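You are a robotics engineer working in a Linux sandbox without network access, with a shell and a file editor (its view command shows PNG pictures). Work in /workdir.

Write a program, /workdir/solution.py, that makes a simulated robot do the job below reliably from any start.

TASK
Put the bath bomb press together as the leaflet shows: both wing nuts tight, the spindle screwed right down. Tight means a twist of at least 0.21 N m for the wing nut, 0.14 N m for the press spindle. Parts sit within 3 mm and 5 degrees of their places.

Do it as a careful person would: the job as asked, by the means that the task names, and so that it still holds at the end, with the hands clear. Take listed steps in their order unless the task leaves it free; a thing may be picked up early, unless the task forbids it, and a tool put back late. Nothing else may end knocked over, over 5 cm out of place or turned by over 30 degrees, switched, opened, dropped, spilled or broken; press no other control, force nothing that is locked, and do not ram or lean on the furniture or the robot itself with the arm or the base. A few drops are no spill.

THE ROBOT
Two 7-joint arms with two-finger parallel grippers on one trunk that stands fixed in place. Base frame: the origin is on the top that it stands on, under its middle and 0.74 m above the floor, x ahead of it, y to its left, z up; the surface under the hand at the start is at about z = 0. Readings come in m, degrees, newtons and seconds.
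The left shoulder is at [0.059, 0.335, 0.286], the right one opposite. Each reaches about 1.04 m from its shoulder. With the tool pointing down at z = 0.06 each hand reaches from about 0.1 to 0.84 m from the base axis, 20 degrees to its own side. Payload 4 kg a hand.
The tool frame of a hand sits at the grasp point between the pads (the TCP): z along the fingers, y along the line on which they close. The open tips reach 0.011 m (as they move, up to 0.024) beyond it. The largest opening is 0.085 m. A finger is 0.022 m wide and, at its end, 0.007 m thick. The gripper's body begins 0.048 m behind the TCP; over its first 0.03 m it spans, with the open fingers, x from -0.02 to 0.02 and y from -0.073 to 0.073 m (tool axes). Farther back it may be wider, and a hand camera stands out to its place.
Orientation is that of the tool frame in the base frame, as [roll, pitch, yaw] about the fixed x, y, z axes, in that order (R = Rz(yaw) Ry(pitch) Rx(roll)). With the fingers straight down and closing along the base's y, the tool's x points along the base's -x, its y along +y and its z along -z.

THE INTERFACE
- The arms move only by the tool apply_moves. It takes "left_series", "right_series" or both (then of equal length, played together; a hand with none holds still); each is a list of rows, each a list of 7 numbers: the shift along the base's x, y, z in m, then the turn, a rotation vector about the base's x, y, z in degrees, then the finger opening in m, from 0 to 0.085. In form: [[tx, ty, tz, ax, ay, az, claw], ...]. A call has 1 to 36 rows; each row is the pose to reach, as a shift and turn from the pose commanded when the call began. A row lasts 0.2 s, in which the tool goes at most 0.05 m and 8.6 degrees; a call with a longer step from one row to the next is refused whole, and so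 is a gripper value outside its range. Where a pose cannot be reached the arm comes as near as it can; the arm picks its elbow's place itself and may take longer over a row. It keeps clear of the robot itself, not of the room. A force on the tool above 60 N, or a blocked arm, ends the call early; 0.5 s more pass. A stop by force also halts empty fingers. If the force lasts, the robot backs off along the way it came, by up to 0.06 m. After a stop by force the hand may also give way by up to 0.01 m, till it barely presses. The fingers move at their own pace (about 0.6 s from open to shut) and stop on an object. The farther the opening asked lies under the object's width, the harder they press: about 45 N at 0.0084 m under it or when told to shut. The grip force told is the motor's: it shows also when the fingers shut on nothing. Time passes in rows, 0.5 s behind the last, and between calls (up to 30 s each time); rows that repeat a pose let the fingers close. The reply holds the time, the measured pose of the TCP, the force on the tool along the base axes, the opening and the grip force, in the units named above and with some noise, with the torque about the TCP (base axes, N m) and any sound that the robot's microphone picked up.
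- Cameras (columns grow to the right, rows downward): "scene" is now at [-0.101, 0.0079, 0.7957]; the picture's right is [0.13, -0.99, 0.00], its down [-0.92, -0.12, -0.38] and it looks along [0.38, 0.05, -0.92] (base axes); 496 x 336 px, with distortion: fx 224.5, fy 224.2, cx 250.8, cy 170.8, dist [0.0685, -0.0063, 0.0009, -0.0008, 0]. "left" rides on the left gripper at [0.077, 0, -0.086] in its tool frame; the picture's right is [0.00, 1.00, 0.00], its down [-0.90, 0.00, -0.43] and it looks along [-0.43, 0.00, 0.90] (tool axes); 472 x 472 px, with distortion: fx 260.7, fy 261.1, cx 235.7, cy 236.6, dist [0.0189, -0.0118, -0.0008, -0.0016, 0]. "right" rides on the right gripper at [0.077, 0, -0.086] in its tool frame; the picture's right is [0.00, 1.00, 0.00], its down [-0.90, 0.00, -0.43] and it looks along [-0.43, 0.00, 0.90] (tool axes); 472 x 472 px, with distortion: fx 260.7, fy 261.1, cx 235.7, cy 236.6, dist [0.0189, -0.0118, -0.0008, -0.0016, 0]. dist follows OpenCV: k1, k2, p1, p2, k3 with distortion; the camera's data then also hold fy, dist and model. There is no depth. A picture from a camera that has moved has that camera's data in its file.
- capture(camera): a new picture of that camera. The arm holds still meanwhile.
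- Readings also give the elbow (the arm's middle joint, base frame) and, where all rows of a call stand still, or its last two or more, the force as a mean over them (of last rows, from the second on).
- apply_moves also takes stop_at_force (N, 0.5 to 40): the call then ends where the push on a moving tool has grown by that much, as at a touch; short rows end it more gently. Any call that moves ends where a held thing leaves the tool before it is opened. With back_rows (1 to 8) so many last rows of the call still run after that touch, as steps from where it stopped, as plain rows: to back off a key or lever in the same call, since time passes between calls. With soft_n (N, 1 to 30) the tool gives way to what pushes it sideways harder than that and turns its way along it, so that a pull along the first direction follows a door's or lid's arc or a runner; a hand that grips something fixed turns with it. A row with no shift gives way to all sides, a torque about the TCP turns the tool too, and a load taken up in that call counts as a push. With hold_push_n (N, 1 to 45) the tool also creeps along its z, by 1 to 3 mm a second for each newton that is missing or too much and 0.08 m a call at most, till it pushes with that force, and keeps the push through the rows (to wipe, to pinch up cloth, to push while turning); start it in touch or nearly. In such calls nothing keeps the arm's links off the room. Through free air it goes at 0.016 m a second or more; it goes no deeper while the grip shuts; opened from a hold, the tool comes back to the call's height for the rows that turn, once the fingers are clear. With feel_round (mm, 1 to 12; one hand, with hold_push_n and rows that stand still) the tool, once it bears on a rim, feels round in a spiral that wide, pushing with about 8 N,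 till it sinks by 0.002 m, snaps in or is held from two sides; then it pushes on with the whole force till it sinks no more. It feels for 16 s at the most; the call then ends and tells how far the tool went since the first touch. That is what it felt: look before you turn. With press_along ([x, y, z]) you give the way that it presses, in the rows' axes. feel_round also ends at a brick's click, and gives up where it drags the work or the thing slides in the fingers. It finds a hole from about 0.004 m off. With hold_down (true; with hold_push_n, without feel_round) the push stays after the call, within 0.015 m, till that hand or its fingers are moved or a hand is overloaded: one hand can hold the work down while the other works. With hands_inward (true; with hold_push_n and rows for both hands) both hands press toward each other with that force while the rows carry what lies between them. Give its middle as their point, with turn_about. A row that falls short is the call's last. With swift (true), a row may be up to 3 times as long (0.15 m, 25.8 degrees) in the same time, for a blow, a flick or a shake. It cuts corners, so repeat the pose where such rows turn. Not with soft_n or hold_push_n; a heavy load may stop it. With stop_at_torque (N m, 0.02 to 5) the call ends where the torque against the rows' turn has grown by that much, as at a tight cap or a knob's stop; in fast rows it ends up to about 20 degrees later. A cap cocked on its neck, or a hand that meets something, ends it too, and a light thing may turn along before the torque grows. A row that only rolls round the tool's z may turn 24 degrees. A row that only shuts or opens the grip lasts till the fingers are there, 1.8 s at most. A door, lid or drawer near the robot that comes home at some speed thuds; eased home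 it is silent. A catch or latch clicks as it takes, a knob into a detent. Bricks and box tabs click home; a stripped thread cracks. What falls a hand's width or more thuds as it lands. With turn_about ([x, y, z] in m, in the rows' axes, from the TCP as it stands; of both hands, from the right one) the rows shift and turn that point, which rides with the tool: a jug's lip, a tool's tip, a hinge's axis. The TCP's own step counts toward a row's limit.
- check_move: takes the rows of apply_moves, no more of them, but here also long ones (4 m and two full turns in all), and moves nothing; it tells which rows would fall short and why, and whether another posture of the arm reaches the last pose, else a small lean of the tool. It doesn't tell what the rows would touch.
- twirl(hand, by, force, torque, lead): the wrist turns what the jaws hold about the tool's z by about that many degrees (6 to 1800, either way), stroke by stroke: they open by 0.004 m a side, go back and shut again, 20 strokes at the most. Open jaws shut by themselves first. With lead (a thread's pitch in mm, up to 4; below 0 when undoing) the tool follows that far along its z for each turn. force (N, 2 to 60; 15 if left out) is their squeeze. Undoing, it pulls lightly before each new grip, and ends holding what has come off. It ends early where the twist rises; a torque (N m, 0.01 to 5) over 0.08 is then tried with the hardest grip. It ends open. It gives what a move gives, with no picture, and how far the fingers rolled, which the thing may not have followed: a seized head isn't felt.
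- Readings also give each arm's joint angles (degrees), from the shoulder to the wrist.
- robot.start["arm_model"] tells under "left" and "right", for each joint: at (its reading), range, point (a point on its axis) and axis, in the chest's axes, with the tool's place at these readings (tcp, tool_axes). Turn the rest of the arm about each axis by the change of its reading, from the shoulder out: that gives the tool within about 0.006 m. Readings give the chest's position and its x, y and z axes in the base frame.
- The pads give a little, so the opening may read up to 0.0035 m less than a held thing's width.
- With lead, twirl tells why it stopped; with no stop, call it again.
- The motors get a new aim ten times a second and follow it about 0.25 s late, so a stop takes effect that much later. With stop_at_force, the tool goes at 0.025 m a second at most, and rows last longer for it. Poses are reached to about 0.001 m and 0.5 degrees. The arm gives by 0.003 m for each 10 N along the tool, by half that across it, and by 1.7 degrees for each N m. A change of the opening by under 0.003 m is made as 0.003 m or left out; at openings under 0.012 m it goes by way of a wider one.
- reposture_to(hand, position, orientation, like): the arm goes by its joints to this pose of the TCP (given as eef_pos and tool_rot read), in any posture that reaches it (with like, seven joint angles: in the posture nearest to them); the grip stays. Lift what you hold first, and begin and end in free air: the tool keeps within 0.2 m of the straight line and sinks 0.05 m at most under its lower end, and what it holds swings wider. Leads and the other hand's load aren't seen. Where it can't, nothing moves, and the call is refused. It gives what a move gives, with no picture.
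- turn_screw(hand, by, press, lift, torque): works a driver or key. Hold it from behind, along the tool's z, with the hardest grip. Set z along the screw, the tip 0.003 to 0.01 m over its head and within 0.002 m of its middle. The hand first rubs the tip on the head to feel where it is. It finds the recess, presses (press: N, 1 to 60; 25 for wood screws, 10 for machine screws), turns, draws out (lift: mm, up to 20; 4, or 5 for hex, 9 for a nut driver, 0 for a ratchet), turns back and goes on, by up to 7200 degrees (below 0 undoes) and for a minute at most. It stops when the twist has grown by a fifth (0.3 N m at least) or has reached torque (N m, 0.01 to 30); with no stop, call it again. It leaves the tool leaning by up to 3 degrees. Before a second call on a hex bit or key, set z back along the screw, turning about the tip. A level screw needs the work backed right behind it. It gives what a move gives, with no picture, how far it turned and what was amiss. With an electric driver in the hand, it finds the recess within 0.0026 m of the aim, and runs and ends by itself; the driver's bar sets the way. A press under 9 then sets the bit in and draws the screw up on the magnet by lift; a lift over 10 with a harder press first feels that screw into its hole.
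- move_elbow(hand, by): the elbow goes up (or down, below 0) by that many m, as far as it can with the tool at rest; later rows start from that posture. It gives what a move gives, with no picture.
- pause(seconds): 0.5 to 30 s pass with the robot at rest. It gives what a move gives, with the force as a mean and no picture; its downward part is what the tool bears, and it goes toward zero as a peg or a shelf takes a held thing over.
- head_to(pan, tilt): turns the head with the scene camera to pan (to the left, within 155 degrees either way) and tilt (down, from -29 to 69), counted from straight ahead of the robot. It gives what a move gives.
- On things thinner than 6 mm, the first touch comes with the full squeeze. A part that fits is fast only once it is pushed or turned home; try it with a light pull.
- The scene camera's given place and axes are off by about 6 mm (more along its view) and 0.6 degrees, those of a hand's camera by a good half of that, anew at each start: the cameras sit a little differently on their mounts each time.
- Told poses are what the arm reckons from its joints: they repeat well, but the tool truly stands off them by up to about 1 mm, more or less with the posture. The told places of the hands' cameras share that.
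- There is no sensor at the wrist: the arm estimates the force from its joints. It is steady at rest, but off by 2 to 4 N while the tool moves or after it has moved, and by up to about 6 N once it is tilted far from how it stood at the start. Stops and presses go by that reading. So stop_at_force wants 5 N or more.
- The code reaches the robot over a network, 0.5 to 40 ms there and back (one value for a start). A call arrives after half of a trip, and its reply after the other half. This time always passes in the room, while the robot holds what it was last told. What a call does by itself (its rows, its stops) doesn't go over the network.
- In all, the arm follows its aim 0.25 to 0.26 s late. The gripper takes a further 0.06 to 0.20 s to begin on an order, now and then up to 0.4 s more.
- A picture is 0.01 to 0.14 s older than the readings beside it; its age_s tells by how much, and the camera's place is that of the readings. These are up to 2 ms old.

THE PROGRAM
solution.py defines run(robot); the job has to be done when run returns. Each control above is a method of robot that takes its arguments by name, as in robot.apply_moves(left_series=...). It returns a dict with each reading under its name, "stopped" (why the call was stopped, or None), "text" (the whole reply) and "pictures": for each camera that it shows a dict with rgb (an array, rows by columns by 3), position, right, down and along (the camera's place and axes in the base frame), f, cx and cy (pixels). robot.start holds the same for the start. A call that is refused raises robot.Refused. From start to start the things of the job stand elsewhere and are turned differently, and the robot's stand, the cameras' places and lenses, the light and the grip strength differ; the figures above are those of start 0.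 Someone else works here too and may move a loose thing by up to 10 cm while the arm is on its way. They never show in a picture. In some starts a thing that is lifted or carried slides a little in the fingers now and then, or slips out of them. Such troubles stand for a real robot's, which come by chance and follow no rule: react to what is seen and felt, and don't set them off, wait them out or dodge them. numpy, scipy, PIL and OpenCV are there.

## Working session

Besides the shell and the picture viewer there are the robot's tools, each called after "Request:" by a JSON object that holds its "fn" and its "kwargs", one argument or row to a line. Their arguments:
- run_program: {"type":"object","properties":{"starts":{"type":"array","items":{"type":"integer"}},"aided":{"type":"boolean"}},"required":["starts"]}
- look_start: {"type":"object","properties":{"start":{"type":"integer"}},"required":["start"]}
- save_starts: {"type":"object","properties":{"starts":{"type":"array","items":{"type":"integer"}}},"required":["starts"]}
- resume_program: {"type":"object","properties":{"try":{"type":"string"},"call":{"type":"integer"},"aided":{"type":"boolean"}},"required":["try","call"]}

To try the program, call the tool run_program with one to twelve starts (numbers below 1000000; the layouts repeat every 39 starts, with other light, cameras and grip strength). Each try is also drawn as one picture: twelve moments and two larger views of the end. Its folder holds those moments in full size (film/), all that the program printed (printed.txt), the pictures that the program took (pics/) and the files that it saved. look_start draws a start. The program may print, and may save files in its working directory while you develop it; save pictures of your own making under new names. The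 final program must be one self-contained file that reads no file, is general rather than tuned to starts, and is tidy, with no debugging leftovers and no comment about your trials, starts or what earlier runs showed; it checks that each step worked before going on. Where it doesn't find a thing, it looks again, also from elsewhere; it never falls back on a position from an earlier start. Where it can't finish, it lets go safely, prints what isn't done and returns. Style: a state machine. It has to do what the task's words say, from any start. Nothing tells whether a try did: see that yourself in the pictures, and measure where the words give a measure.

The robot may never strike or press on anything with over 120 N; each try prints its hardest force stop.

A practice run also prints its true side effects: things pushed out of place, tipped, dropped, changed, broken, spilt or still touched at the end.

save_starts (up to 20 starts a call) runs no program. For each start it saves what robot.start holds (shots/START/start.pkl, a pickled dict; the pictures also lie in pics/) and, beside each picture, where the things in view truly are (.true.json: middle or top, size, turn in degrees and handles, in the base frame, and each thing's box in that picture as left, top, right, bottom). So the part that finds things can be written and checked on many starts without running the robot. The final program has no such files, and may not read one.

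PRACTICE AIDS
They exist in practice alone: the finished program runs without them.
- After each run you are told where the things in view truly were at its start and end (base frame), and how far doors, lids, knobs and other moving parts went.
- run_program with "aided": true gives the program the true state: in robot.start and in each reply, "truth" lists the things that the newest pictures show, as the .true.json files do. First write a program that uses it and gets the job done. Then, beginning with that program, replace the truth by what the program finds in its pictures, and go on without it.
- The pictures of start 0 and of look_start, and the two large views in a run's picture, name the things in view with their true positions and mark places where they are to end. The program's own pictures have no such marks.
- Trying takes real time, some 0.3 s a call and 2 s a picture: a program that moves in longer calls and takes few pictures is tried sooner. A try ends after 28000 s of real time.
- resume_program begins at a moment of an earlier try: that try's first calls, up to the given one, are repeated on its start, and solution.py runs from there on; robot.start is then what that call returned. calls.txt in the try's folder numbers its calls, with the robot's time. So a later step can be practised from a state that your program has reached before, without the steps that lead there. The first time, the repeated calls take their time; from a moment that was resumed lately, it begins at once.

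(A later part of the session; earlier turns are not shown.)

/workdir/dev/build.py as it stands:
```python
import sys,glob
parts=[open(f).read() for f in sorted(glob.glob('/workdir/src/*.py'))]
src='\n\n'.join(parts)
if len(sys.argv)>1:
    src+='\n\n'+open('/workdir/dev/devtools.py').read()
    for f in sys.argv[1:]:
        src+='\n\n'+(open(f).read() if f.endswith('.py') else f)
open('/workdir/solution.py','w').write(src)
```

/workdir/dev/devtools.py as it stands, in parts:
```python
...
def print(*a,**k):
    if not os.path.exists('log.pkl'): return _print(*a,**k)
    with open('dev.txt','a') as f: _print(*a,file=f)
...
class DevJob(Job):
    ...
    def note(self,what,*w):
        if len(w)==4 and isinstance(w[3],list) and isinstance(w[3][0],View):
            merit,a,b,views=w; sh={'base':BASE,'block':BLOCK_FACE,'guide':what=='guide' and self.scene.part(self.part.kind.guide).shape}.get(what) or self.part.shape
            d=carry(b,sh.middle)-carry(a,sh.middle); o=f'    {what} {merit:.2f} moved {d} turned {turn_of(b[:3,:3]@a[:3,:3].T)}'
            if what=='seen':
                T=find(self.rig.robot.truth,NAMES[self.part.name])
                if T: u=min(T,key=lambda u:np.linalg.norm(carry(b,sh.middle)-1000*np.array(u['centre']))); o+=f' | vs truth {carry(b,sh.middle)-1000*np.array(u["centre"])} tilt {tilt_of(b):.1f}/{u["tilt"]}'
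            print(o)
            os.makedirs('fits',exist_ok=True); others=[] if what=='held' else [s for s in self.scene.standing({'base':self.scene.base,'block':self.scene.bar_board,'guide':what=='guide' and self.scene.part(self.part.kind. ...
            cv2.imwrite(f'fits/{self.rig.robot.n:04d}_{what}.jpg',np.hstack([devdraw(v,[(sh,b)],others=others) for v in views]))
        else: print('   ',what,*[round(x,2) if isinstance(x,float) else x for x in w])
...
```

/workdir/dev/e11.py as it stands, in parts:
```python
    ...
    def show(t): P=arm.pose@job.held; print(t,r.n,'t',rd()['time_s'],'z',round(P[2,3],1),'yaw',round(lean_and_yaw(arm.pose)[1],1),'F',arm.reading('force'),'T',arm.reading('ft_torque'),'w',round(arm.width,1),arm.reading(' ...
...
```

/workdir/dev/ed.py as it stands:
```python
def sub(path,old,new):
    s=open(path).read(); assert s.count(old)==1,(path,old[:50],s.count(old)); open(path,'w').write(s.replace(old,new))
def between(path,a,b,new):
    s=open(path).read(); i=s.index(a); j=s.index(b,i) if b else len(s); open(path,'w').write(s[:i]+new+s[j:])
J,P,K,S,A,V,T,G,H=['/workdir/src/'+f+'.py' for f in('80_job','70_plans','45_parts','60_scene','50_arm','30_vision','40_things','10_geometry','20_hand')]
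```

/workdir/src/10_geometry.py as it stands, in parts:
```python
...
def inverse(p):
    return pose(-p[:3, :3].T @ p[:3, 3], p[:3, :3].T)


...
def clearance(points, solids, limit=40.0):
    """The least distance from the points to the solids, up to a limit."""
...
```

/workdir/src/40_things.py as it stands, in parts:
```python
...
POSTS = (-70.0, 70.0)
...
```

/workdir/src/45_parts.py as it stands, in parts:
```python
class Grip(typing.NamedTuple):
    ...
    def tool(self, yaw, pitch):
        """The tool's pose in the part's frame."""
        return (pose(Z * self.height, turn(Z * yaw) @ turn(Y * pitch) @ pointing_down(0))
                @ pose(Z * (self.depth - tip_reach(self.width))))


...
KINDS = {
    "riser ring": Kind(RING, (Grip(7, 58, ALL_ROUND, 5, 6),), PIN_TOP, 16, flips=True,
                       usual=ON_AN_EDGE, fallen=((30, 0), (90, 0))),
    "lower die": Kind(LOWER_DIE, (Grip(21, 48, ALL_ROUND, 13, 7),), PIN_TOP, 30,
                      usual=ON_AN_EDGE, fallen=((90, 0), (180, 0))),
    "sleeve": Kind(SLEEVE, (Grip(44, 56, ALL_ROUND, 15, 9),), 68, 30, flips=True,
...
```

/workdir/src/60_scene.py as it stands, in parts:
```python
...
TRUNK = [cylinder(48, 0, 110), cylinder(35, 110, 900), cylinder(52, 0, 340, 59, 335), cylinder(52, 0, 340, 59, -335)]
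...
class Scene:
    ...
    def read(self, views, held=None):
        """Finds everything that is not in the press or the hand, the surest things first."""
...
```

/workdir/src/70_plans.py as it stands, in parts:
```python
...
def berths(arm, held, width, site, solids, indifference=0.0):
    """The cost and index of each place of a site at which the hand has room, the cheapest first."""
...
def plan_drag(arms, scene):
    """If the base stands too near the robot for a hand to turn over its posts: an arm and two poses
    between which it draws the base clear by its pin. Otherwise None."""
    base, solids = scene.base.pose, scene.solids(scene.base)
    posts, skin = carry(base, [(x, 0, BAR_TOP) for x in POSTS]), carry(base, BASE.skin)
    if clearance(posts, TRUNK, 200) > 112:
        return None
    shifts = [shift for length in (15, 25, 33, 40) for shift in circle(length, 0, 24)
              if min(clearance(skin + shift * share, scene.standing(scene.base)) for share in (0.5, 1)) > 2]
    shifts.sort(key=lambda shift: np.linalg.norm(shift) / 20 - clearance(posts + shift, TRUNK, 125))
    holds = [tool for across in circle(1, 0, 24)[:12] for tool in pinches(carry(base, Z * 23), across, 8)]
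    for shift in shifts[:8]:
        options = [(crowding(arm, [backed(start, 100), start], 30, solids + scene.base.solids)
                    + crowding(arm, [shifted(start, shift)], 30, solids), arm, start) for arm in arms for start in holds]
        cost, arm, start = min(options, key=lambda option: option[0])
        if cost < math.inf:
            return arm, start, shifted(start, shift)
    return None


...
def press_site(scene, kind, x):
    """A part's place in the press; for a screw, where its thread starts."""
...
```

```bash
cd /workdir && python3 - <<'E'
exec(open('/workdir/dev/ed.py').read())
sub(P,'''    if clearance(posts, TRUNK, 200) > 112:
        return None
''','''    nut = KINDS["wing nut"]
    held = inverse(nut.grips[0].tool(0, 0))
    if all(any(next(berths(arm, held, 34, press_site(scene, nut, x), solids), None) for arm in arms) for x in POSTS):
        return None
''')
E
echo 1 8 10 13 20 36 | xargs -P2 -n1 python3 /workdir/dev/tplan.py 2>&1 | sort -n | cut -c1-100; python3 dev/build.py pass
```

```text
1:  wing:r25/w33/0>78bas wing:push wing:r24/w33/0>78bas 4s
8:  lowe:l12/w48/12>12tab wing:l28/w33/0>78bas spin:r10/w20/0>0tab spin:r25/w48/30>60bar 7s
10:  drag right [ 28. -28.   0.] rise:r20/w59/0>0tab ? wing:r24/w33/0>78bas spin:l13/w55/0>0tab spin
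13:  lowe:l12/w48/8>8 spri:l13/w20/15>15 wing:l26/w33/0>78bas wing:r9/w9/0>3tab wing:r24/w33/0>75bas
20:  wing:l25/w33/0>78bas wing:r30/w33/0>78bas spin:r10/w20/0>0tab spin:l36/w48/30>60bar 4s
36:  wing:r30/w33/0>66bas wing:r9/w9/0>3tab wing:r24/w33/0>75bas spin:r14/w21/0>0tab spin:l28/w48/15
```

Request:
{"fn": "run_program", "kwargs": {
  "starts": [1,16,2,10],
  "aided": true
}}

```text
start 1: the program ran to its end; ended at 2072 s after 1195 calls; force stops 0; side effects: none; picture: runs/021_start1/film.png
truly, at the start (base frame, m): press base middle [0.186, 0.032, 0.085], turned 11.0 degrees; riser ring middle [0.169, 0.203, 0.015], turned -92.0 degrees; lower die middle [0.175, 0.363, 0.027], turned -92.0 degrees; mould sleeve middle [0.305, 0.214, 0.039], turned -38.0 degrees; upper die middle [0.186, 0.292, 0.032], turned 142.0 degrees; press platen middle [0.208, -0.275, 0.024], turned -65.0 degrees; cross bar middle [0.266, -0.247, 0.029], turned -65.0 degrees; return spring middle [0.265, 0.279, 0.059], turned -92.0 degrees; return spring middle [0.268, 0.354, 0.059], turned -92.0 degrees; press spindle middle [0.34, -0.257, 0.046], turned -146.0 degrees; wing nut middle [0.335, -0.084, 0.007], turned -164.0 degrees; wing nut middle [0.34, -0.174, 0.007], turned 153.0 degrees; leaflet middle [0.519, 0.018, 0.133], turned -87.0 degrees; bar and nut board middle [0.262, -0.249, 0.021], turned -65.0 degrees; die and spring board middle [0.22, 0.281, 0.018], turned -92.0 degrees
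truly, at the end (base frame, m): press base middle [0.186, 0.033, 0.085], turned 12.0 degrees; riser ring middle [0.186, 0.033, 0.023], turned -102.0 degrees; mould sleeve middle [0.186, 0.032, 0.061], turned -69.0 degrees; upper die middle [0.186, 0.033, 0.092], turned 148.0 degrees; press platen middle [0.186, 0.033, 0.122], turned 12.0 degrees; cross bar middle [0.186, 0.033, 0.151], turned -169.0 degrees; return spring middle [0.119, 0.019, 0.067], turned -80.0 degrees; press spindle middle [0.186, 0.033, 0.175], turned -48.0 degrees; wing nut middle [0.255, 0.047, 0.166], turned -179.0 degrees; wing nut middle [0.118, 0.018, 0.166], turned -86.0 degrees; die and spring board middle [0.22, 0.281, 0.018], turned -92.0 degrees; bar and nut board middle [0.262, -0.249, 0.021], turned -65.0 degrees

start 16: the program ran to its end; ended at 1249 s after 738 calls; force stops 0; side effects: none; picture: runs/021_start16/film.png
truly, at the start (base frame, m): press base middle [0.271, -0.017, 0.085], turned -39.0 degrees; riser ring middle [0.209, 0.16, 0.015], turned -88.0 degrees; lower die middle [0.207, 0.35, 0.027], turned 173.0 degrees; mould sleeve middle [0.341, 0.174, 0.039], turned 40.0 degrees; upper die middle [0.206, 0.24, 0.032], turned -88.0 degrees; press platen middle [0.192, -0.313, 0.024], turned -87.0 degrees; cross bar middle [0.257, -0.31, 0.029], turned -87.0 degrees; return spring middle [0.299, 0.243, 0.059], turned -88.0 degrees; return spring middle [0.296, 0.318, 0.059], turned -88.0 degrees; press spindle middle [0.345, -0.35, 0.021], turned 69.0 degrees; wing nut middle [0.31, -0.221, 0.017], turned -87.0 degrees; wing nut middle [0.314, -0.286, 0.017], turned -87.0 degrees; leaflet middle [0.532, -0.063, 0.133], turned -91.0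 degrees; bar and nut board middle [0.252, -0.31, 0.021], turned -87.0 degrees
truly, at the end (base frame, m): press base middle [0.271, -0.016, 0.085], turned -39.0 degrees; riser ring middle [0.27, -0.017, 0.023], turned -90.0 degrees; mould sleeve middle [0.27, -0.015, 0.061], turned 125.0 degrees; upper die middle [0.27, -0.015, 0.092], turned -77.0 degrees; press platen middle [0.271, -0.016, 0.122], turned -39.0 degrees; cross bar middle [0.271, -0.017, 0.151], turned -39.0 degrees; return spring middle [0.325, -0.06, 0.067], turned -96.0 degrees; return spring middle [0.216, 0.027, 0.067], turned -71.0 degrees; press spindle middle [0.271, -0.017, 0.165], turned -173.0 degrees; wing nut middle [0.216, 0.027, 0.166], turned -37.0 degrees; wing nut middle [0.325, -0.06, 0.166], turned -25.0 degrees; bar and nut board middle [0.252, -0.311, 0.021], turned -86.0 degrees; die and spring board middle [0.254, 0.241, 0.018], turned -88.0 degrees

start 2: the program ran to its end; ended at 943 s after 658 calls; force stops 0; side effects: none; picture: runs/021_start2/film.png
truly, at the start (base frame, m): press base middle [0.248, 0.138, 0.085], turned 2.0 degrees; riser ring middle [0.24, 0.306, 0.012], turned 105.0 degrees; lower die middle [0.405, 0.523, 0.024], turned 129.0 degrees; mould sleeve middle [0.444, 0.312, 0.035], turned 137.0 degrees; upper die middle [0.273, 0.406, 0.032], turned -78.0 degrees; press platen middle [0.208, -0.075, 0.024], turned -104.0 degrees; cross bar middle [0.271, -0.091, 0.029], turned -104.0 degrees; return spring middle [0.364, 0.426, 0.059], turned -78.0 degrees; press spindle middle [0.453, -0.141, 0.021], turned -2.0 degrees; wing nut middle [0.384, -0.038, 0.007], turned 107.0 degrees; wing nut middle [0.332, -0.086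, 0.017], turned -104.0 degrees; bar and nut board middle [0.266, -0.09, 0.021], turned -104.0 degrees; leaflet middle [0.623, 0.117, 0.133], turned -90.0 degrees; die and spring board middle [0.32, 0.416, 0.018], turned -78.0 degrees
truly, at the end (base frame, m): press base middle [0.248, 0.138, 0.085], turned 2.0 degrees; mould sleeve middle [0.247, 0.139, 0.061], turned 127.0 degrees; press platen middle [0.249, 0.138, 0.122], turned -178.0 degrees; cross bar middle [0.249, 0.138, 0.151], turned -178.0 degrees; return spring middle [0.177, 0.136, 0.067], turned -80.0 degrees; return spring middle [0.318, 0.14, 0.067], turned -72.0 degrees; press spindle middle [0.453, -0.141, 0.021], turned -2.0 degrees; wing nut middle [0.441, 0.16, 0.007], turned 151.0 degrees; wing nut middle [0.178, 0.136, 0.166], turned 152.0 degrees; die and spring board middle [0.32, 0.416, 0.018], turned -78.0 degrees

start 10: the program ran to its end; ended at 1455 s after 880 calls; force stops 0; side effects: none; picture: runs/021_start10/film.png
truly, at the start (base frame, m): press base middle [0.151, 0.16, 0.085], turned -88.0 degrees; riser ring middle [0.167, 0.335, 0.013], turned 175.0 degrees; mould sleeve middle [0.307, 0.339, 0.039], turned -130.0 degrees; upper die middle [0.226, 0.461, 0.032], turned -89.0 degrees; press platen middle [0.16, -0.091, 0.024], turned -111.0 degrees; cross bar middle [0.221, -0.114, 0.029], turned -111.0 degrees; return spring middle [0.322, 0.433, 0.059], turned -97.0 degrees; return spring middle [0.331, 0.507, 0.059], turned -97.0 degrees; press spindle middle [0.296, -0.202, 0.015], turned 175.0 degrees; wing nut middle [0.315, -0.036, 0.014], turned 12.0 degrees; wing nut middle [0.282, -0.117, 0.017], turned -111.0 degrees; bar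 and nut board middle [0.216, -0.113, 0.021], turned -111.0 degrees; leaflet middle [0.525, 0.174, 0.133], turned -91.0 degrees; die and spring board middle [0.277, 0.438, 0.018], turned -97.0 degrees
truly, at the end (base frame, m): press base middle [0.168, 0.14, 0.085], turned -89.0 degrees; riser ring middle [0.168, 0.14, 0.023], turned -67.0 degrees; mould sleeve middle [0.167, 0.141, 0.061], turned -146.0 degrees; upper die middle [0.167, 0.141, 0.092], turned -66.0 degrees; press platen middle [0.168, 0.139, 0.122], turned -89.0 degrees; cross bar middle [0.168, 0.14, 0.151], turned 91.0 degrees; return spring middle [0.167, 0.21, 0.067], turned -147.0 degrees; return spring middle [0.168, 0.07, 0.067], turned -61.0 degrees; press spindle middle [0.168, 0.14, 0.165], turned 106.0 degrees; wing nut middle [0.167, 0.21, 0.166], turned -54.0 degrees; wing nut middle [0.169, 0.07, 0.166], turned -163.0 degrees; die and spring board middle [0.277, 0.438, 0.018], turned -97.0 degrees
```

```bash
cd /workdir && cat > dev/show.py <<'E'
import sys,re,glob
# show.py RUN [from_step to_step] [-v] : compact dev log
A=[a for a in sys.argv[1:] if a[0]!='-']; run=A[0]; lo=int(A[1]) if len(A)>1 else 0; hi=int(A[2]) if len(A)>2 else 99; V='-v' in sys.argv
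for d in sorted(glob.glob(f'/workdir/runs/{run}*')):
    if '_start' in run and not d.endswith(run): continue
    print('==',d.split('/')[-1]); step=0; o=''
    for l in open(d+'/dev.txt'):
        m=re.match(r'\[(\d+) t=(\d+) cpu=(\d+)\] (\d+) (\w+) ?(.*)',l)
        if m:
            step=int(m[4])
            if lo<=step<=hi and m[5]!='choose':
                o+=(f'\n{step} {m[5][:3].upper()} {m[6]} [{m[1]} t{m[2]}]' if m[5] in('locate','survey') else f' |{m[5][:4]}{m[1]}')
        elif lo<=step<=hi and not l.startswith("    [('"):
            l=re.sub(r'\s+',' ',l.strip()).replace('[ ','[').replace(' ]',']')
            l=l.replace('; the commanded pose is now the measured one','').replace('the torque grew by the amount asked','TQ').replace('stopped in ','')
            l=re.sub(r' \((left|right) hand\)','',l)
            if l.startswith('stroke') and not V: w=l.split(); o+=f' {float(w[1]):.0f}@{float(w[2]):.1f}'+(f'F{max(abs(float(x.strip("[]"))) for x in w[4:]):.0f}' if max(abs(float(x.strip("[]"))) for x in w[4:])>6 else ''); continue
            if l.startswith('twist'): t=float(l.split()[1]); o+=f'({t:.2f})' if abs(t)>.09 else ''; continue
            if l.endswith('TQ'): o+=' TQ'; continue
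            l=re.sub(r'(-?\d+\.\d)\d+',r'\1',l) if not l.startswith(('seen','held','base','guide')) else l[:10]+re.sub(r'(-?\d+\.\d)\d+',r'\1',l[10:])
            if not V:
                if l.startswith('at '): continue
                if l.startswith(('base','guide','block','held')):
                    n=[abs(float(x)) for x in re.findall(r'-?\d+\.\d*',l[10:])]
                    if max(n)<2.5: l=l[:10].strip()
                if l.startswith('gripped'): l=' '.join(l.split()[:3])
                l=re.sub(r' turned \[.*?\]','',l) if not l.startswith('held') else l; l=re.sub(r'moved \[.*?\] \| ','',l)
            o+=' '+l.replace('moved ','').replace('vs truth ','e').replace('tilt ','t')[:150]
    print(o)
E
python3 dev/show.py 021_start16 4; python3 dev/show.py 021_start2 4
```

```text
== 021_start16

4 LOC spring [171 t244] seen 0.74 e[0.4 0.1 -0.0] t0.0/0 plan left cost 6.8 w 20 lean 0 yaw -82 to base True |appr179 seen 0.74 e[0.6 -1.0 -0.0] t0.0/0 |gras182 gripped 19.6 17.6 |carr187 held 0.51 held 0.63 base 0.66 |inse193 inserted 0.3 [-0.1 0.0] [2.2 -3.9 0.7] |rele200 |veri202 base 0.69 seen 0.58 e[0.7 0.0 -0.1] t0.1/0
5 LOC spring [208 t288] seen 0.75 e[0.7 -0.1 0.0] t0.0/0 plan left cost 7.6 w 20 lean 0 yaw -57 to base True |appr214 seen 0.76 e[0.4 0.1 0.] t0.0/0 |gras217 gripped 19.6 17.5 |carr222 held 0.80 held 0.83 base 0.67 |inse228 inserted 0.6 [-0.9 0.0] [1.4 -0.4 1.6] |rele235 |veri237 base 0.75 seen 0.57 e[0.2 0.0 2.5] t0.2/0
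5 LOC spring [243 t329] seen 0.55 e[0.0 -0.1 -1.5] t0.0/0 plan left cost 18.1 w 20 lean 22 yaw -125 to base True |appr249 seen 0.48 e[1.0 1.9 -1.5] t0.0/0 |gras252 gripped 19.6 19.0 |carr257 DETOUR held 0.64 held 0.65 base 0.63 |inse265 inserted 108.3 [0.5 0.3] [0.4 -0.5 -0.4] felt [0.4 1.7 28.4] inserted 0.1 [-0.1 0.2] [2.3 5.5 3.3] |rele271 |veri273 base 0.72 seen 0.56 e[-0.3 -0.3 -2.4] t0.3/0
6 LOC platen [279 t390] SETBACK the left arm did not arrive |reco279
6 SUR platen [280 t394] CHECK 297 (row 10: joint 1 at its end ; short by 0.0 m and 3.0 degrees; another posture of the arm reaches the last CHECK 298 (row 11: joint 1 at its end ; short by 0.0 m and 7.0 degrees; another posture of the arm reaches the last CHECK 299 (row 11: joint 1 at its end ; short by 0.0 m and 1.0 degrees; another posture of the arm reaches the last CHECK 300 (row 15: joint 1 at its end ; short by 0.0 m and 0.0 degrees; another posture of the arm reaches the last CHECK 301 (row 16: joint 1 at its end ; short by 0.0 m and 1.0 degrees; another posture of the arm reaches the last DETOUR
6 LOC platen [329 t441] seen 0.67 e[0.4 -0.0 0.] t0.0/0 plan left cost 5.4 w 40 lean 0 yaw -87 to base True |appr335 seen 0.79 e[0.1 -1.3 -0.1] t0.0/0 |gras339 gripped 40.0 18.3 |carr344 held 0.62 held 0.53 base 0.76 |inse350 inserted -1.1 [0.4 -0.1] [0.9 -2. 1.4] |rele352 |veri354 base 0.60 seen 0.64 e[-0.1 0.1 -0.7] t0.4/0
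7 LOC cross bar [360 t500] seen 0.78 e[0.1 0.1 -0.0] t0.0/0 plan left cost 3.6 w 30 lean 0 yaw -87 to base True |appr367 seen 0.86 e[0.2 -0.0 -0.0] t0.0/0 |gras370 gripped 30.0 19.6 |carr375 held 0.85 held 0.89 base 0.73 |inse382 inserted 0.9 [-0.2 -0.5] [-0.2 -0.8 -0.8] |rele388 |veri390 base 0.79 seen 0.70 e[0.5 -0.0 -0.5] t0.3/0
8 LOC wing nut [396 t537] seen 0.49 e[-0.2 -0.2 0.9] t0.0/0 plan left cost 5.1 w 14 lean 0 yaw -86 to base True |appr405 seen 0.57 e[-0.1 -1.0 0.9] t0.0/0 |gras410 gripped 14.0 20.2 |carr415 held 0.50 held 0.44 base 0.77 |inse422 inserted 0.8 [0.3 -0.4] [0.3 1.6 5.3] |scre427 180@5.5 180@5.0F6 180@4.5(0.11) 180@4.0 180@3.5 180@3.0 TQ 16@3.0 164@2.5 180@2.0 180@1.5 180@1.0 180@0.5 180@0.0 TQ 37@-0.1(0.12) TQ 34@-0.2(0.47) |veri488 base 0.63 seen 0.50 e[-0.2 -0.0 -1.2] t0.2/0
9 LOC wing nut [495 t757] seen 0.50 e[0.2 -0.1 0.9] t0.0/0 plan left cost 4.5 w 14 lean 0 yaw -87 to base True |appr503 seen 0.56 e[0.3 -1.1 0.9] t0.0/0 |gras508 gripped 14.0 19.3 |carr513 held 0.47 held 0.46 base 0.87 |inse519 inserted 0.6 [0.0 -0.3] [1. -0.2 1.2] |scre525 181@5.5(0.14) 180@5.0 TQ 62@4.8 118@4.5 180@4.0 180@3.5 180@3.0 180@2.5 180@2.0 180@1.5(0.11) 181@1.0 180@0.5 180@-0.0 TQ 52@-0.1(0.27) TQ 16@-0.2(0.41) |veri586 base 0.66 seen 0.47 e[0.3 0.7 -2.1] t0.1/0
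10 LOC spindle [593 t972] seen 0.41 e[0.1 -0.1 -1.7] t90.0/90 plan right cost 15.0 w 55 lean 0 yaw -150 to table False |appr601 seen 0.36 e[-0.2 -0.0 -1.7] t90.0/90 |gras604 gripped 54.4 16.4 |carr609 held 0.36 |inse614 inserted 0.1 [-0.4 -0.8] [-0.4 0.5 0.9] |rele616
10 LOC spindle [618 t1012] seen 0.37 e[0.2 0.5 -0.5] t75.4/75 plan right cost 19.5 w 48 lean 30 yaw 99 to bar board False |appr624 seen 0.44 e[0.3 0.6 -0.5] t75.4/75 |gras628 gripped 48.0 17.7 |carr633 held 0.50 held 0.52 block 0.4 |inse640 inserted 33.3 [0.0 0.1] [0.4 1.5 0.1] felt [2.3 0.4 -3.8] inserted -3.7 [1.5 0.4] [2. 1.9 4.7] |rele646
10 LOC spindle [648 t1066] seen 0.55 e[0.1 0.7 -1.3] t0.0/0 plan right cost 3.3 w 41 lean 0 yaw 100 to base True |appr654 seen 0.54 e[-0.1 0.7 -1.3] t0.0/0 |gras657 gripped 41.6 19.1 |carr662 held 0.40 held 0.39 base 0.77 guide 0.63 |inse668 inserted -2.3 [0.0 -0.2] [1.1 -0.6 0.7] |scre673 179@28.0 180@26.0 180@24.0 180@22.0 180@20.0 180@18.0 180@16.0 180@14.0 TQ 150@12.3 30@12.0 181@10.0 180@8.0F6 180@6.0 TQ 184@4.0(0.76) |veri729 base 0.65 seen 0.33 e[0.0 0.6 -0.6] t0.3/0 |fini736
== 021_start2

4 LOC spring [170 t250] seen 0.72 e[0.0 -0.5 -8.4] t0.0/0 plan left cost 7.8 w 20 lean 0 yaw 150 to base True |appr177 seen 0.71 e[0.1 -0.5 -8.4] t0.0/0 |gras180 gripped 19.2 16.6 |carr185 held 0.60 held 0.63 base 0.67 |inse192 inserted -0.1 [0.0 -0.2] [-0.1 -0.3 -1.3] |rele199 |veri201 base 0.64 seen 0.72 e[0.1 0.2 0.9] t0.3/0
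5 LOC spring [207 t300] seen 0.76 e[0.3 0.0 -7.7] t0.0/0 plan left cost 5.3 w 20 lean 0 yaw -81 to base True |appr214 seen 0.83 e[0.7 -0.1 -7.7] t0.0/0 |gras217 gripped 19.7 16.3 |carr222 held 0.65 held 0.70 base 0.62 |inse228 inserted -0.3 [0.0 0.5] [2.7 -0.2 1.5] |rele235 |veri237 base 0.70 seen 0.62 e[0.4 0.4 -0.8] t0.3/0
6 LOC platen [243 t344] seen 0.79 e[0.1 -1.0 -0.0] t0.0/0 plan left cost 3.5 w 40 lean 0 yaw -104 to base True |appr249 seen 0.81 e[-0.2 -0.9 -0.0] t0.0/0 |gras252 gripped 40.1 19.2 |carr257 held 0.59 held 0.59 base 0.65 |inse263 inserted 0.0 [0.6 -0.2] [0.8 0.7 1.8] |rele268 |veri270 base 0.59 seen 0.60 e[-0.2 -0.4 0.1] t0.1/0
7 LOC cross bar [276 t378] seen 0.69 e[-0.1 0.1 0.0] t0.0/0 plan right cost 1.8 w 30 lean 0 yaw -104 to base True |appr284 seen 0.85 e[0.1 -0.3 0.1] t0.0/0 |gras287 gripped 30.0 18.7 |carr292 held 0.79 held 0.79 base 0.59 |inse299 inserted 0.7 [0.4 0.2] [-0.5 -0.5 6.3] |rele305 |veri307 base 0.76 seen 0.63 e[0.1 -0.6 -0.2] t0.2/0
8 LOC wing nut [313 t422] seen 0.58 e[0.5 -0.0 0.9] t0.0/0 plan right cost 3.3 w 14 lean 0 yaw -104 to base True |appr320 seen 0.51 e[0.5 -0.4 0.9] t0.0/0 |gras323 gripped 13.9 19.0 |carr328 held 0.57 held 0.56 base 0.75 |inse335 inserted 0.4 [0.2 -0.5] [0.4 -1.1 6.9] |scre341 180@5.5 180@5.0 180@4.5 180@4.0 180@3.5 180@3.0 180@2.5 180@2.0 180@1.5 180@1.0F7 180@0.5 180@0.0F6 TQ 54@-0.1(0.25) TQ 18@-0.2(0.47) |veri399 base 0.72 seen 0.52 e[0.1 -0.6 -1.1] t0.3/0
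9 LOC wing nut [406 t627] seen 0.56 e[-0.1 0.5 -0.0] t90.0/90 plan right cost 12.8 w 9 lean 0 yaw -73 to table False |appr412 seen 0.58 e[0.1 -0.1 -0.0] t90.0/90 |gras415 gripped 9.1 19.7 |carr420 held 0.60 |inse423 inserted -0.2 [1.0 0.2] [0.1 0.1 1.] |rele425
9 LOC wing nut [427 t648] seen 0.48 e[-0.4 -0.7 -0.0] t90.0/90 plan right cost 8.7 w 9 lean 0 yaw -92 to table False |appr434 seen 0.65 e[-0.3 -0.6 -0.0] t90.0/90 |gras437 gripped 9.1 19.9 |carr442 held 0.62 |inse445 inserted 0.1 [-0.4 -0.3] [0.8 -0.7 0.9] |rele447
9 LOC wing nut [449 t671] seen 0.54 e[0.3 -0.4 -0.0] t90.1/90 plan right cost 30.8 w 32 lean 0 yaw -179 to base False |appr456 seen 0.52 e[0.4 -0.5 -0.0] t90.1/90 |gras460 gripped 32.4 18.7 |carr465 held 0.58 held 0.63 base 0.71 |inse471 stop 473 row 3: the held thing left the tool inserted -2.4 [0.7 -0.6] [0.5 -0.1 -0.5] SETBACK the wing nut is not in the fingers |reco473
9 SUR wing nut [475 t706] DETOUR
9 LOC wing nut [517 t751] seen 0.62 e[0.0 -0.0 0.0] t115.5/116 |nudg523 DETOUR
9 LOC wing nut [532 t793] DETOUR seen 0.64 e[0.5 0.2 -0.0] t90.0/90 plan left cost 7.1 w 9 lean 0 yaw -26 to table False |appr540 seen 0.67 e[0.6 -0.1 -0.] t90.0/90 |gras543 gripped 9.1 20.2 |carr548 held 0.54 |inse551 inserted 0.8 [-0.2 0.0] [1.1 -1. 0.7] |rele553
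9 LOC wing nut [555 t825] seen 0.61 e[-0.7 0.0 -0.0] t90.0/90 plan left cost 31.0 w 32 lean 0 yaw 60 to base False |appr561 seen 0.54 e[-0.1 0.2 -0.0] t90.0/90 |gras564 gripped 32.4 17.7 |carr569 stop 571 row 6: the held thing left the tool SETBACK the left arm did not arrive |reco571
9 SUR wing nut [573 t843]
9 LOC wing nut [613 t880] seen 0.61 e[0.2 -0.0 -0.] t90.0/90 plan left cost 7.7 w 9 lean 0 yaw 80 to table False |appr620 seen 0.68 e[-0.1 0.3 -0.0] t90.0/90 |gras623 gripped 9.1 19.9 |carr628 held 0.57 |inse631 inserted 0.1 [0.1 -0.4] [0.8 0.2 0.1] |rele633
9 LOC wing nut [635 t917] seen 0.53 e[0.0 -0.2 -0.0] t90.0/90 plan left cost 6.8 w 9 lean 0 yaw -89 to table False |appr641 seen 0.64 e[0.5 -1.1 -0.0] t90.0/90 |gras644 gripped 9.1 19.8 |carr649 held 0.63 |inse652 inserted -0.4 [-0.3 0.5] [0.3 -1.7 -0.3] |rele654 |fini656 Not done (the left arm did not arrive): wing nut, spindle
```

```bash
cd /workdir && python3 dev/show.py 021_start1 8 | cut -c1-900
```

```text
== 021_start1

8 LOC wing nut [370 t528] seen 0.50 e[0.5 -0.4 -0.0] t90.2/90 |nudg379
8 LOC wing nut [389 t570] seen 0.63 e[0.6 -0.4 0.1] t117.7/116
8 LOC wing nut [398 t586] seen 0.51 e[0.7 -0.1 0.1] t113.6/116 plan right cost 40.6 w 33 lean 0 yaw -138 to base False |appr404 seen 0.50 e[0.1 -0.6 0.1] t113.6/116 |gras408 gripped 32.9 23.0 |carr413 held 0.66 held 0.76 base 0.65 |inse420 inserted 0.7 [0.1 0.3] [0.2 1.4 1.4] |rele422
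8 LOC wing nut [424 t623] seen 0.54 e[0.3 -0.3 -0.2] t0.0/0 plan right cost 2.5 w 14 lean 0 yaw 27 to base True |appr430 seen 0.55 e[0.5 -0.1 -0.3] t0.0/0 |gras433 gripped 14.0 23.7 |carr438 held 0.48 held 0.47 base 0.67 |inse444 inserted -0.1 [0.2 -0.1] [-1.7 -1.4 6.9] |scre450 180@5.5 180@5.0 180@4.5 181@4.0(0.20) 180@3.5 180@3.0 180@2.5 180@2.0 180@1.5(-0.20) 180@1.0 180@0.5 180@-0.0 TQ 63@-0.2(0.46) |veri503 base 0.72 seen 0.45 e[0.5 0.4 -0.4] t0.5/0
9 LOC wing nut [510 t822] seen 0.49 e[-0.0 0.1 -0.] t90.0/90 plan right cost 24.5 w 33 lean 0 yaw -75 to base False |appr516 seen 0.44 e[-0.1 0.1 -0.0] t90.0/90 |gras519 gripped 32.9 22.1 |carr524 held 0.64 held 0.63 base 0.61 |inse531 inserted 0.8 [0.1 0.1] [-0.3 0.5 0.5] |rele533
9 LOC wing nut [535 t854] seen 0.50 e[0.1 -0.2 -0.3] t0.0/0 plan left cost 2.8 w 14 lean 0 yaw 39 to base True |appr543 seen 0.63 e[0.6 -0.2 -0.3] t0.0/0 |gras546 gripped 14.0 23.4 |carr551 held 0.48 held 0.38 base 0.64 |inse557 inserted 1.2 [-0.0 -0.1] [0.3 2.2 -1.6] |scre560 179@5.5 181@5.0 180@4.5 180@4.0 180@3.5 180@3.0 180@2.5 180@2.0 180@1.5 180@1.0 TQ 54@0.8 126@0.5 180@-0.0 TQ 44@-0.1(0.22) TQ 8@-0.1(0.25) TQ 12@-0.2(0.45) |veri626 base 0.55 seen 0.40 e[-0.5 -0.5 -1.4] t0.3/0
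10 LOC spindle [634 t1058] seen 0.55 e[-0.6 1.7 -1.1] t0.0/3 plan right cost 2.7 w 41 lean 0 yaw -86 to base True |appr643 seen 0.55 e[-0.6 1.5 -1.1] t0.0/3 |gras646 gripped 41.6 25.5 |carr651 held 0.48 held 0.51 base 0.78 guide 0.72 |inse657 inserted 0.6 [0.0 -0.1] [-0.5 -1.1 5.] |scre663 180@28.0 stop 667 row 1: the held thing left the tool
10 LOC spindle [669 t1108] seen 0.17 e[1.6 -0.3 7.6] t0.0/0 seen 0.18 e[2.4 3.9 14.0] t12.4/0 SETBACK the spindle is not where it was |reco687
10 SUR spindle [688 t1163] CHECK 704 (row 10: joint 1 at its end ; short by 0.0 m and 4.0 degrees; another posture of the arm reaches the last CHECK 705 (row 11: joint 1 at its end ; short by 0.0 m and 7.0 degrees; another posture of the arm reaches the last CHECK 706 (row 12: joint 1 at its end ; short by 0.0 m and 7.0 degrees; another posture of the arm reaches the last CHECK 707 (row 15: joint 1 at its end ; short by 0.0 m and 1.0 degrees; another posture of the arm reaches the last p CHECK 708 (row 16: joint 1 at its end ; short by 0.0 m and 1.0 degrees; another posture of the arm reaches the last p DETOUR
10 LOC spindle [735 t1211] seen 0.13 e[273.9 -651.3 -159.6] t72.8/0 seen 0.13 e[273.9 -651.3 -159.6] t72.8/0 seen 0.12 e[274.5 -653.5 -160.2] t73.3/0 SETBACK the spindle is not where it was |reco751
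10 SUR spindle [752 t1266]
10 LOC spindle [792 t1307] seen 0.10 e[259.2 -712.5 -152.4] t90.0/0 seen 0.10 e[259.2 -712.5 -152.4] t90.0/0 seen 0.11 e[259.4 -715.5 -161.8] t77.0/0 SETBACK the spindle is not where it was |reco807
10 SUR spindle [808 t1364]
10 LOC spindle [842 t1402] seen 0.20 e[238.3 -680. -138.2] t8.0/0 seen 0.08 e[122.4 -743.2 -159.0] t75.0/0 seen 0.08 e[59.9 -650.2 -155.7] t80.5/0 SETBACK the spindle is not where it was |reco861
10 SUR spindle [862 t1468]
10 LOC spindle [902 t1507] seen 0.14 e[320.2 -695.7 -154.7] t70.9/0 seen 0.14 e[320.2 -695.7 -154.7] t70.9/0 seen 0.12 e[276.3 -652.6 -161.5] t75.2/0 SETBACK the spindle is not where it was |reco918
10 SUR spindle [919 t1570]
10 LOC spindle [959 t1609] seen 0.09 e[279.2 -735.4 -135.9] t2.2/0 seen 0.09 e[279.2 -735.4 -135.9] t2.2/0 seen 0.08 e[230.5 -675.0 -157.5] t67.8/0 SETBACK the spindle is not where it was |reco974
10 SUR spindle [975 t1662]
10 LOC spindle [1009 t1699] seen 0.14 e[-135.2 -35.3 -122.0] t0.0/0 seen 0.21 e[-166.9 -44.5 -160.4] t81.9/0
10 LOC spindle [1024 t1743] SETBACK the spindle is not where it was |reco1026
10 SUR spindle [1027 t1763]
10 LOC spindle [1067 t1802] seen 0.12 e[272.1 -652.6 -160.1] t74.3/0 seen 0.12 e[272.1 -652.6 -160.1] t74.3/0 seen 0.12 e[271.5 -652.6 -159.6] t72.3/0 SETBACK the spindle is not where it was |reco1083
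10 SUR spindle [1084 t1852]
10 LOC spindle [1124 t1894] seen 0.07 e[276. 735.0 -154.2] t80.9/0 seen 0.07 e[276. 735.0 -154.2] t80.9/0 seen 0.07 e[314.6 703.1 -159.0] t75.0/0 SETBACK the spindle is not where it was |reco1141
10 SUR spindle [1142 t1960]
10 LOC spindle [1176 t1997] seen 0.13 e[75.0 -653.8 -136.7] t5.8/0 seen 0.07 e[250.1 -668.0 -135.9] t6.6/0 SETBACK the spindle is not where it was |fini1192 Not done (the spindle is not where it was): spindle
```

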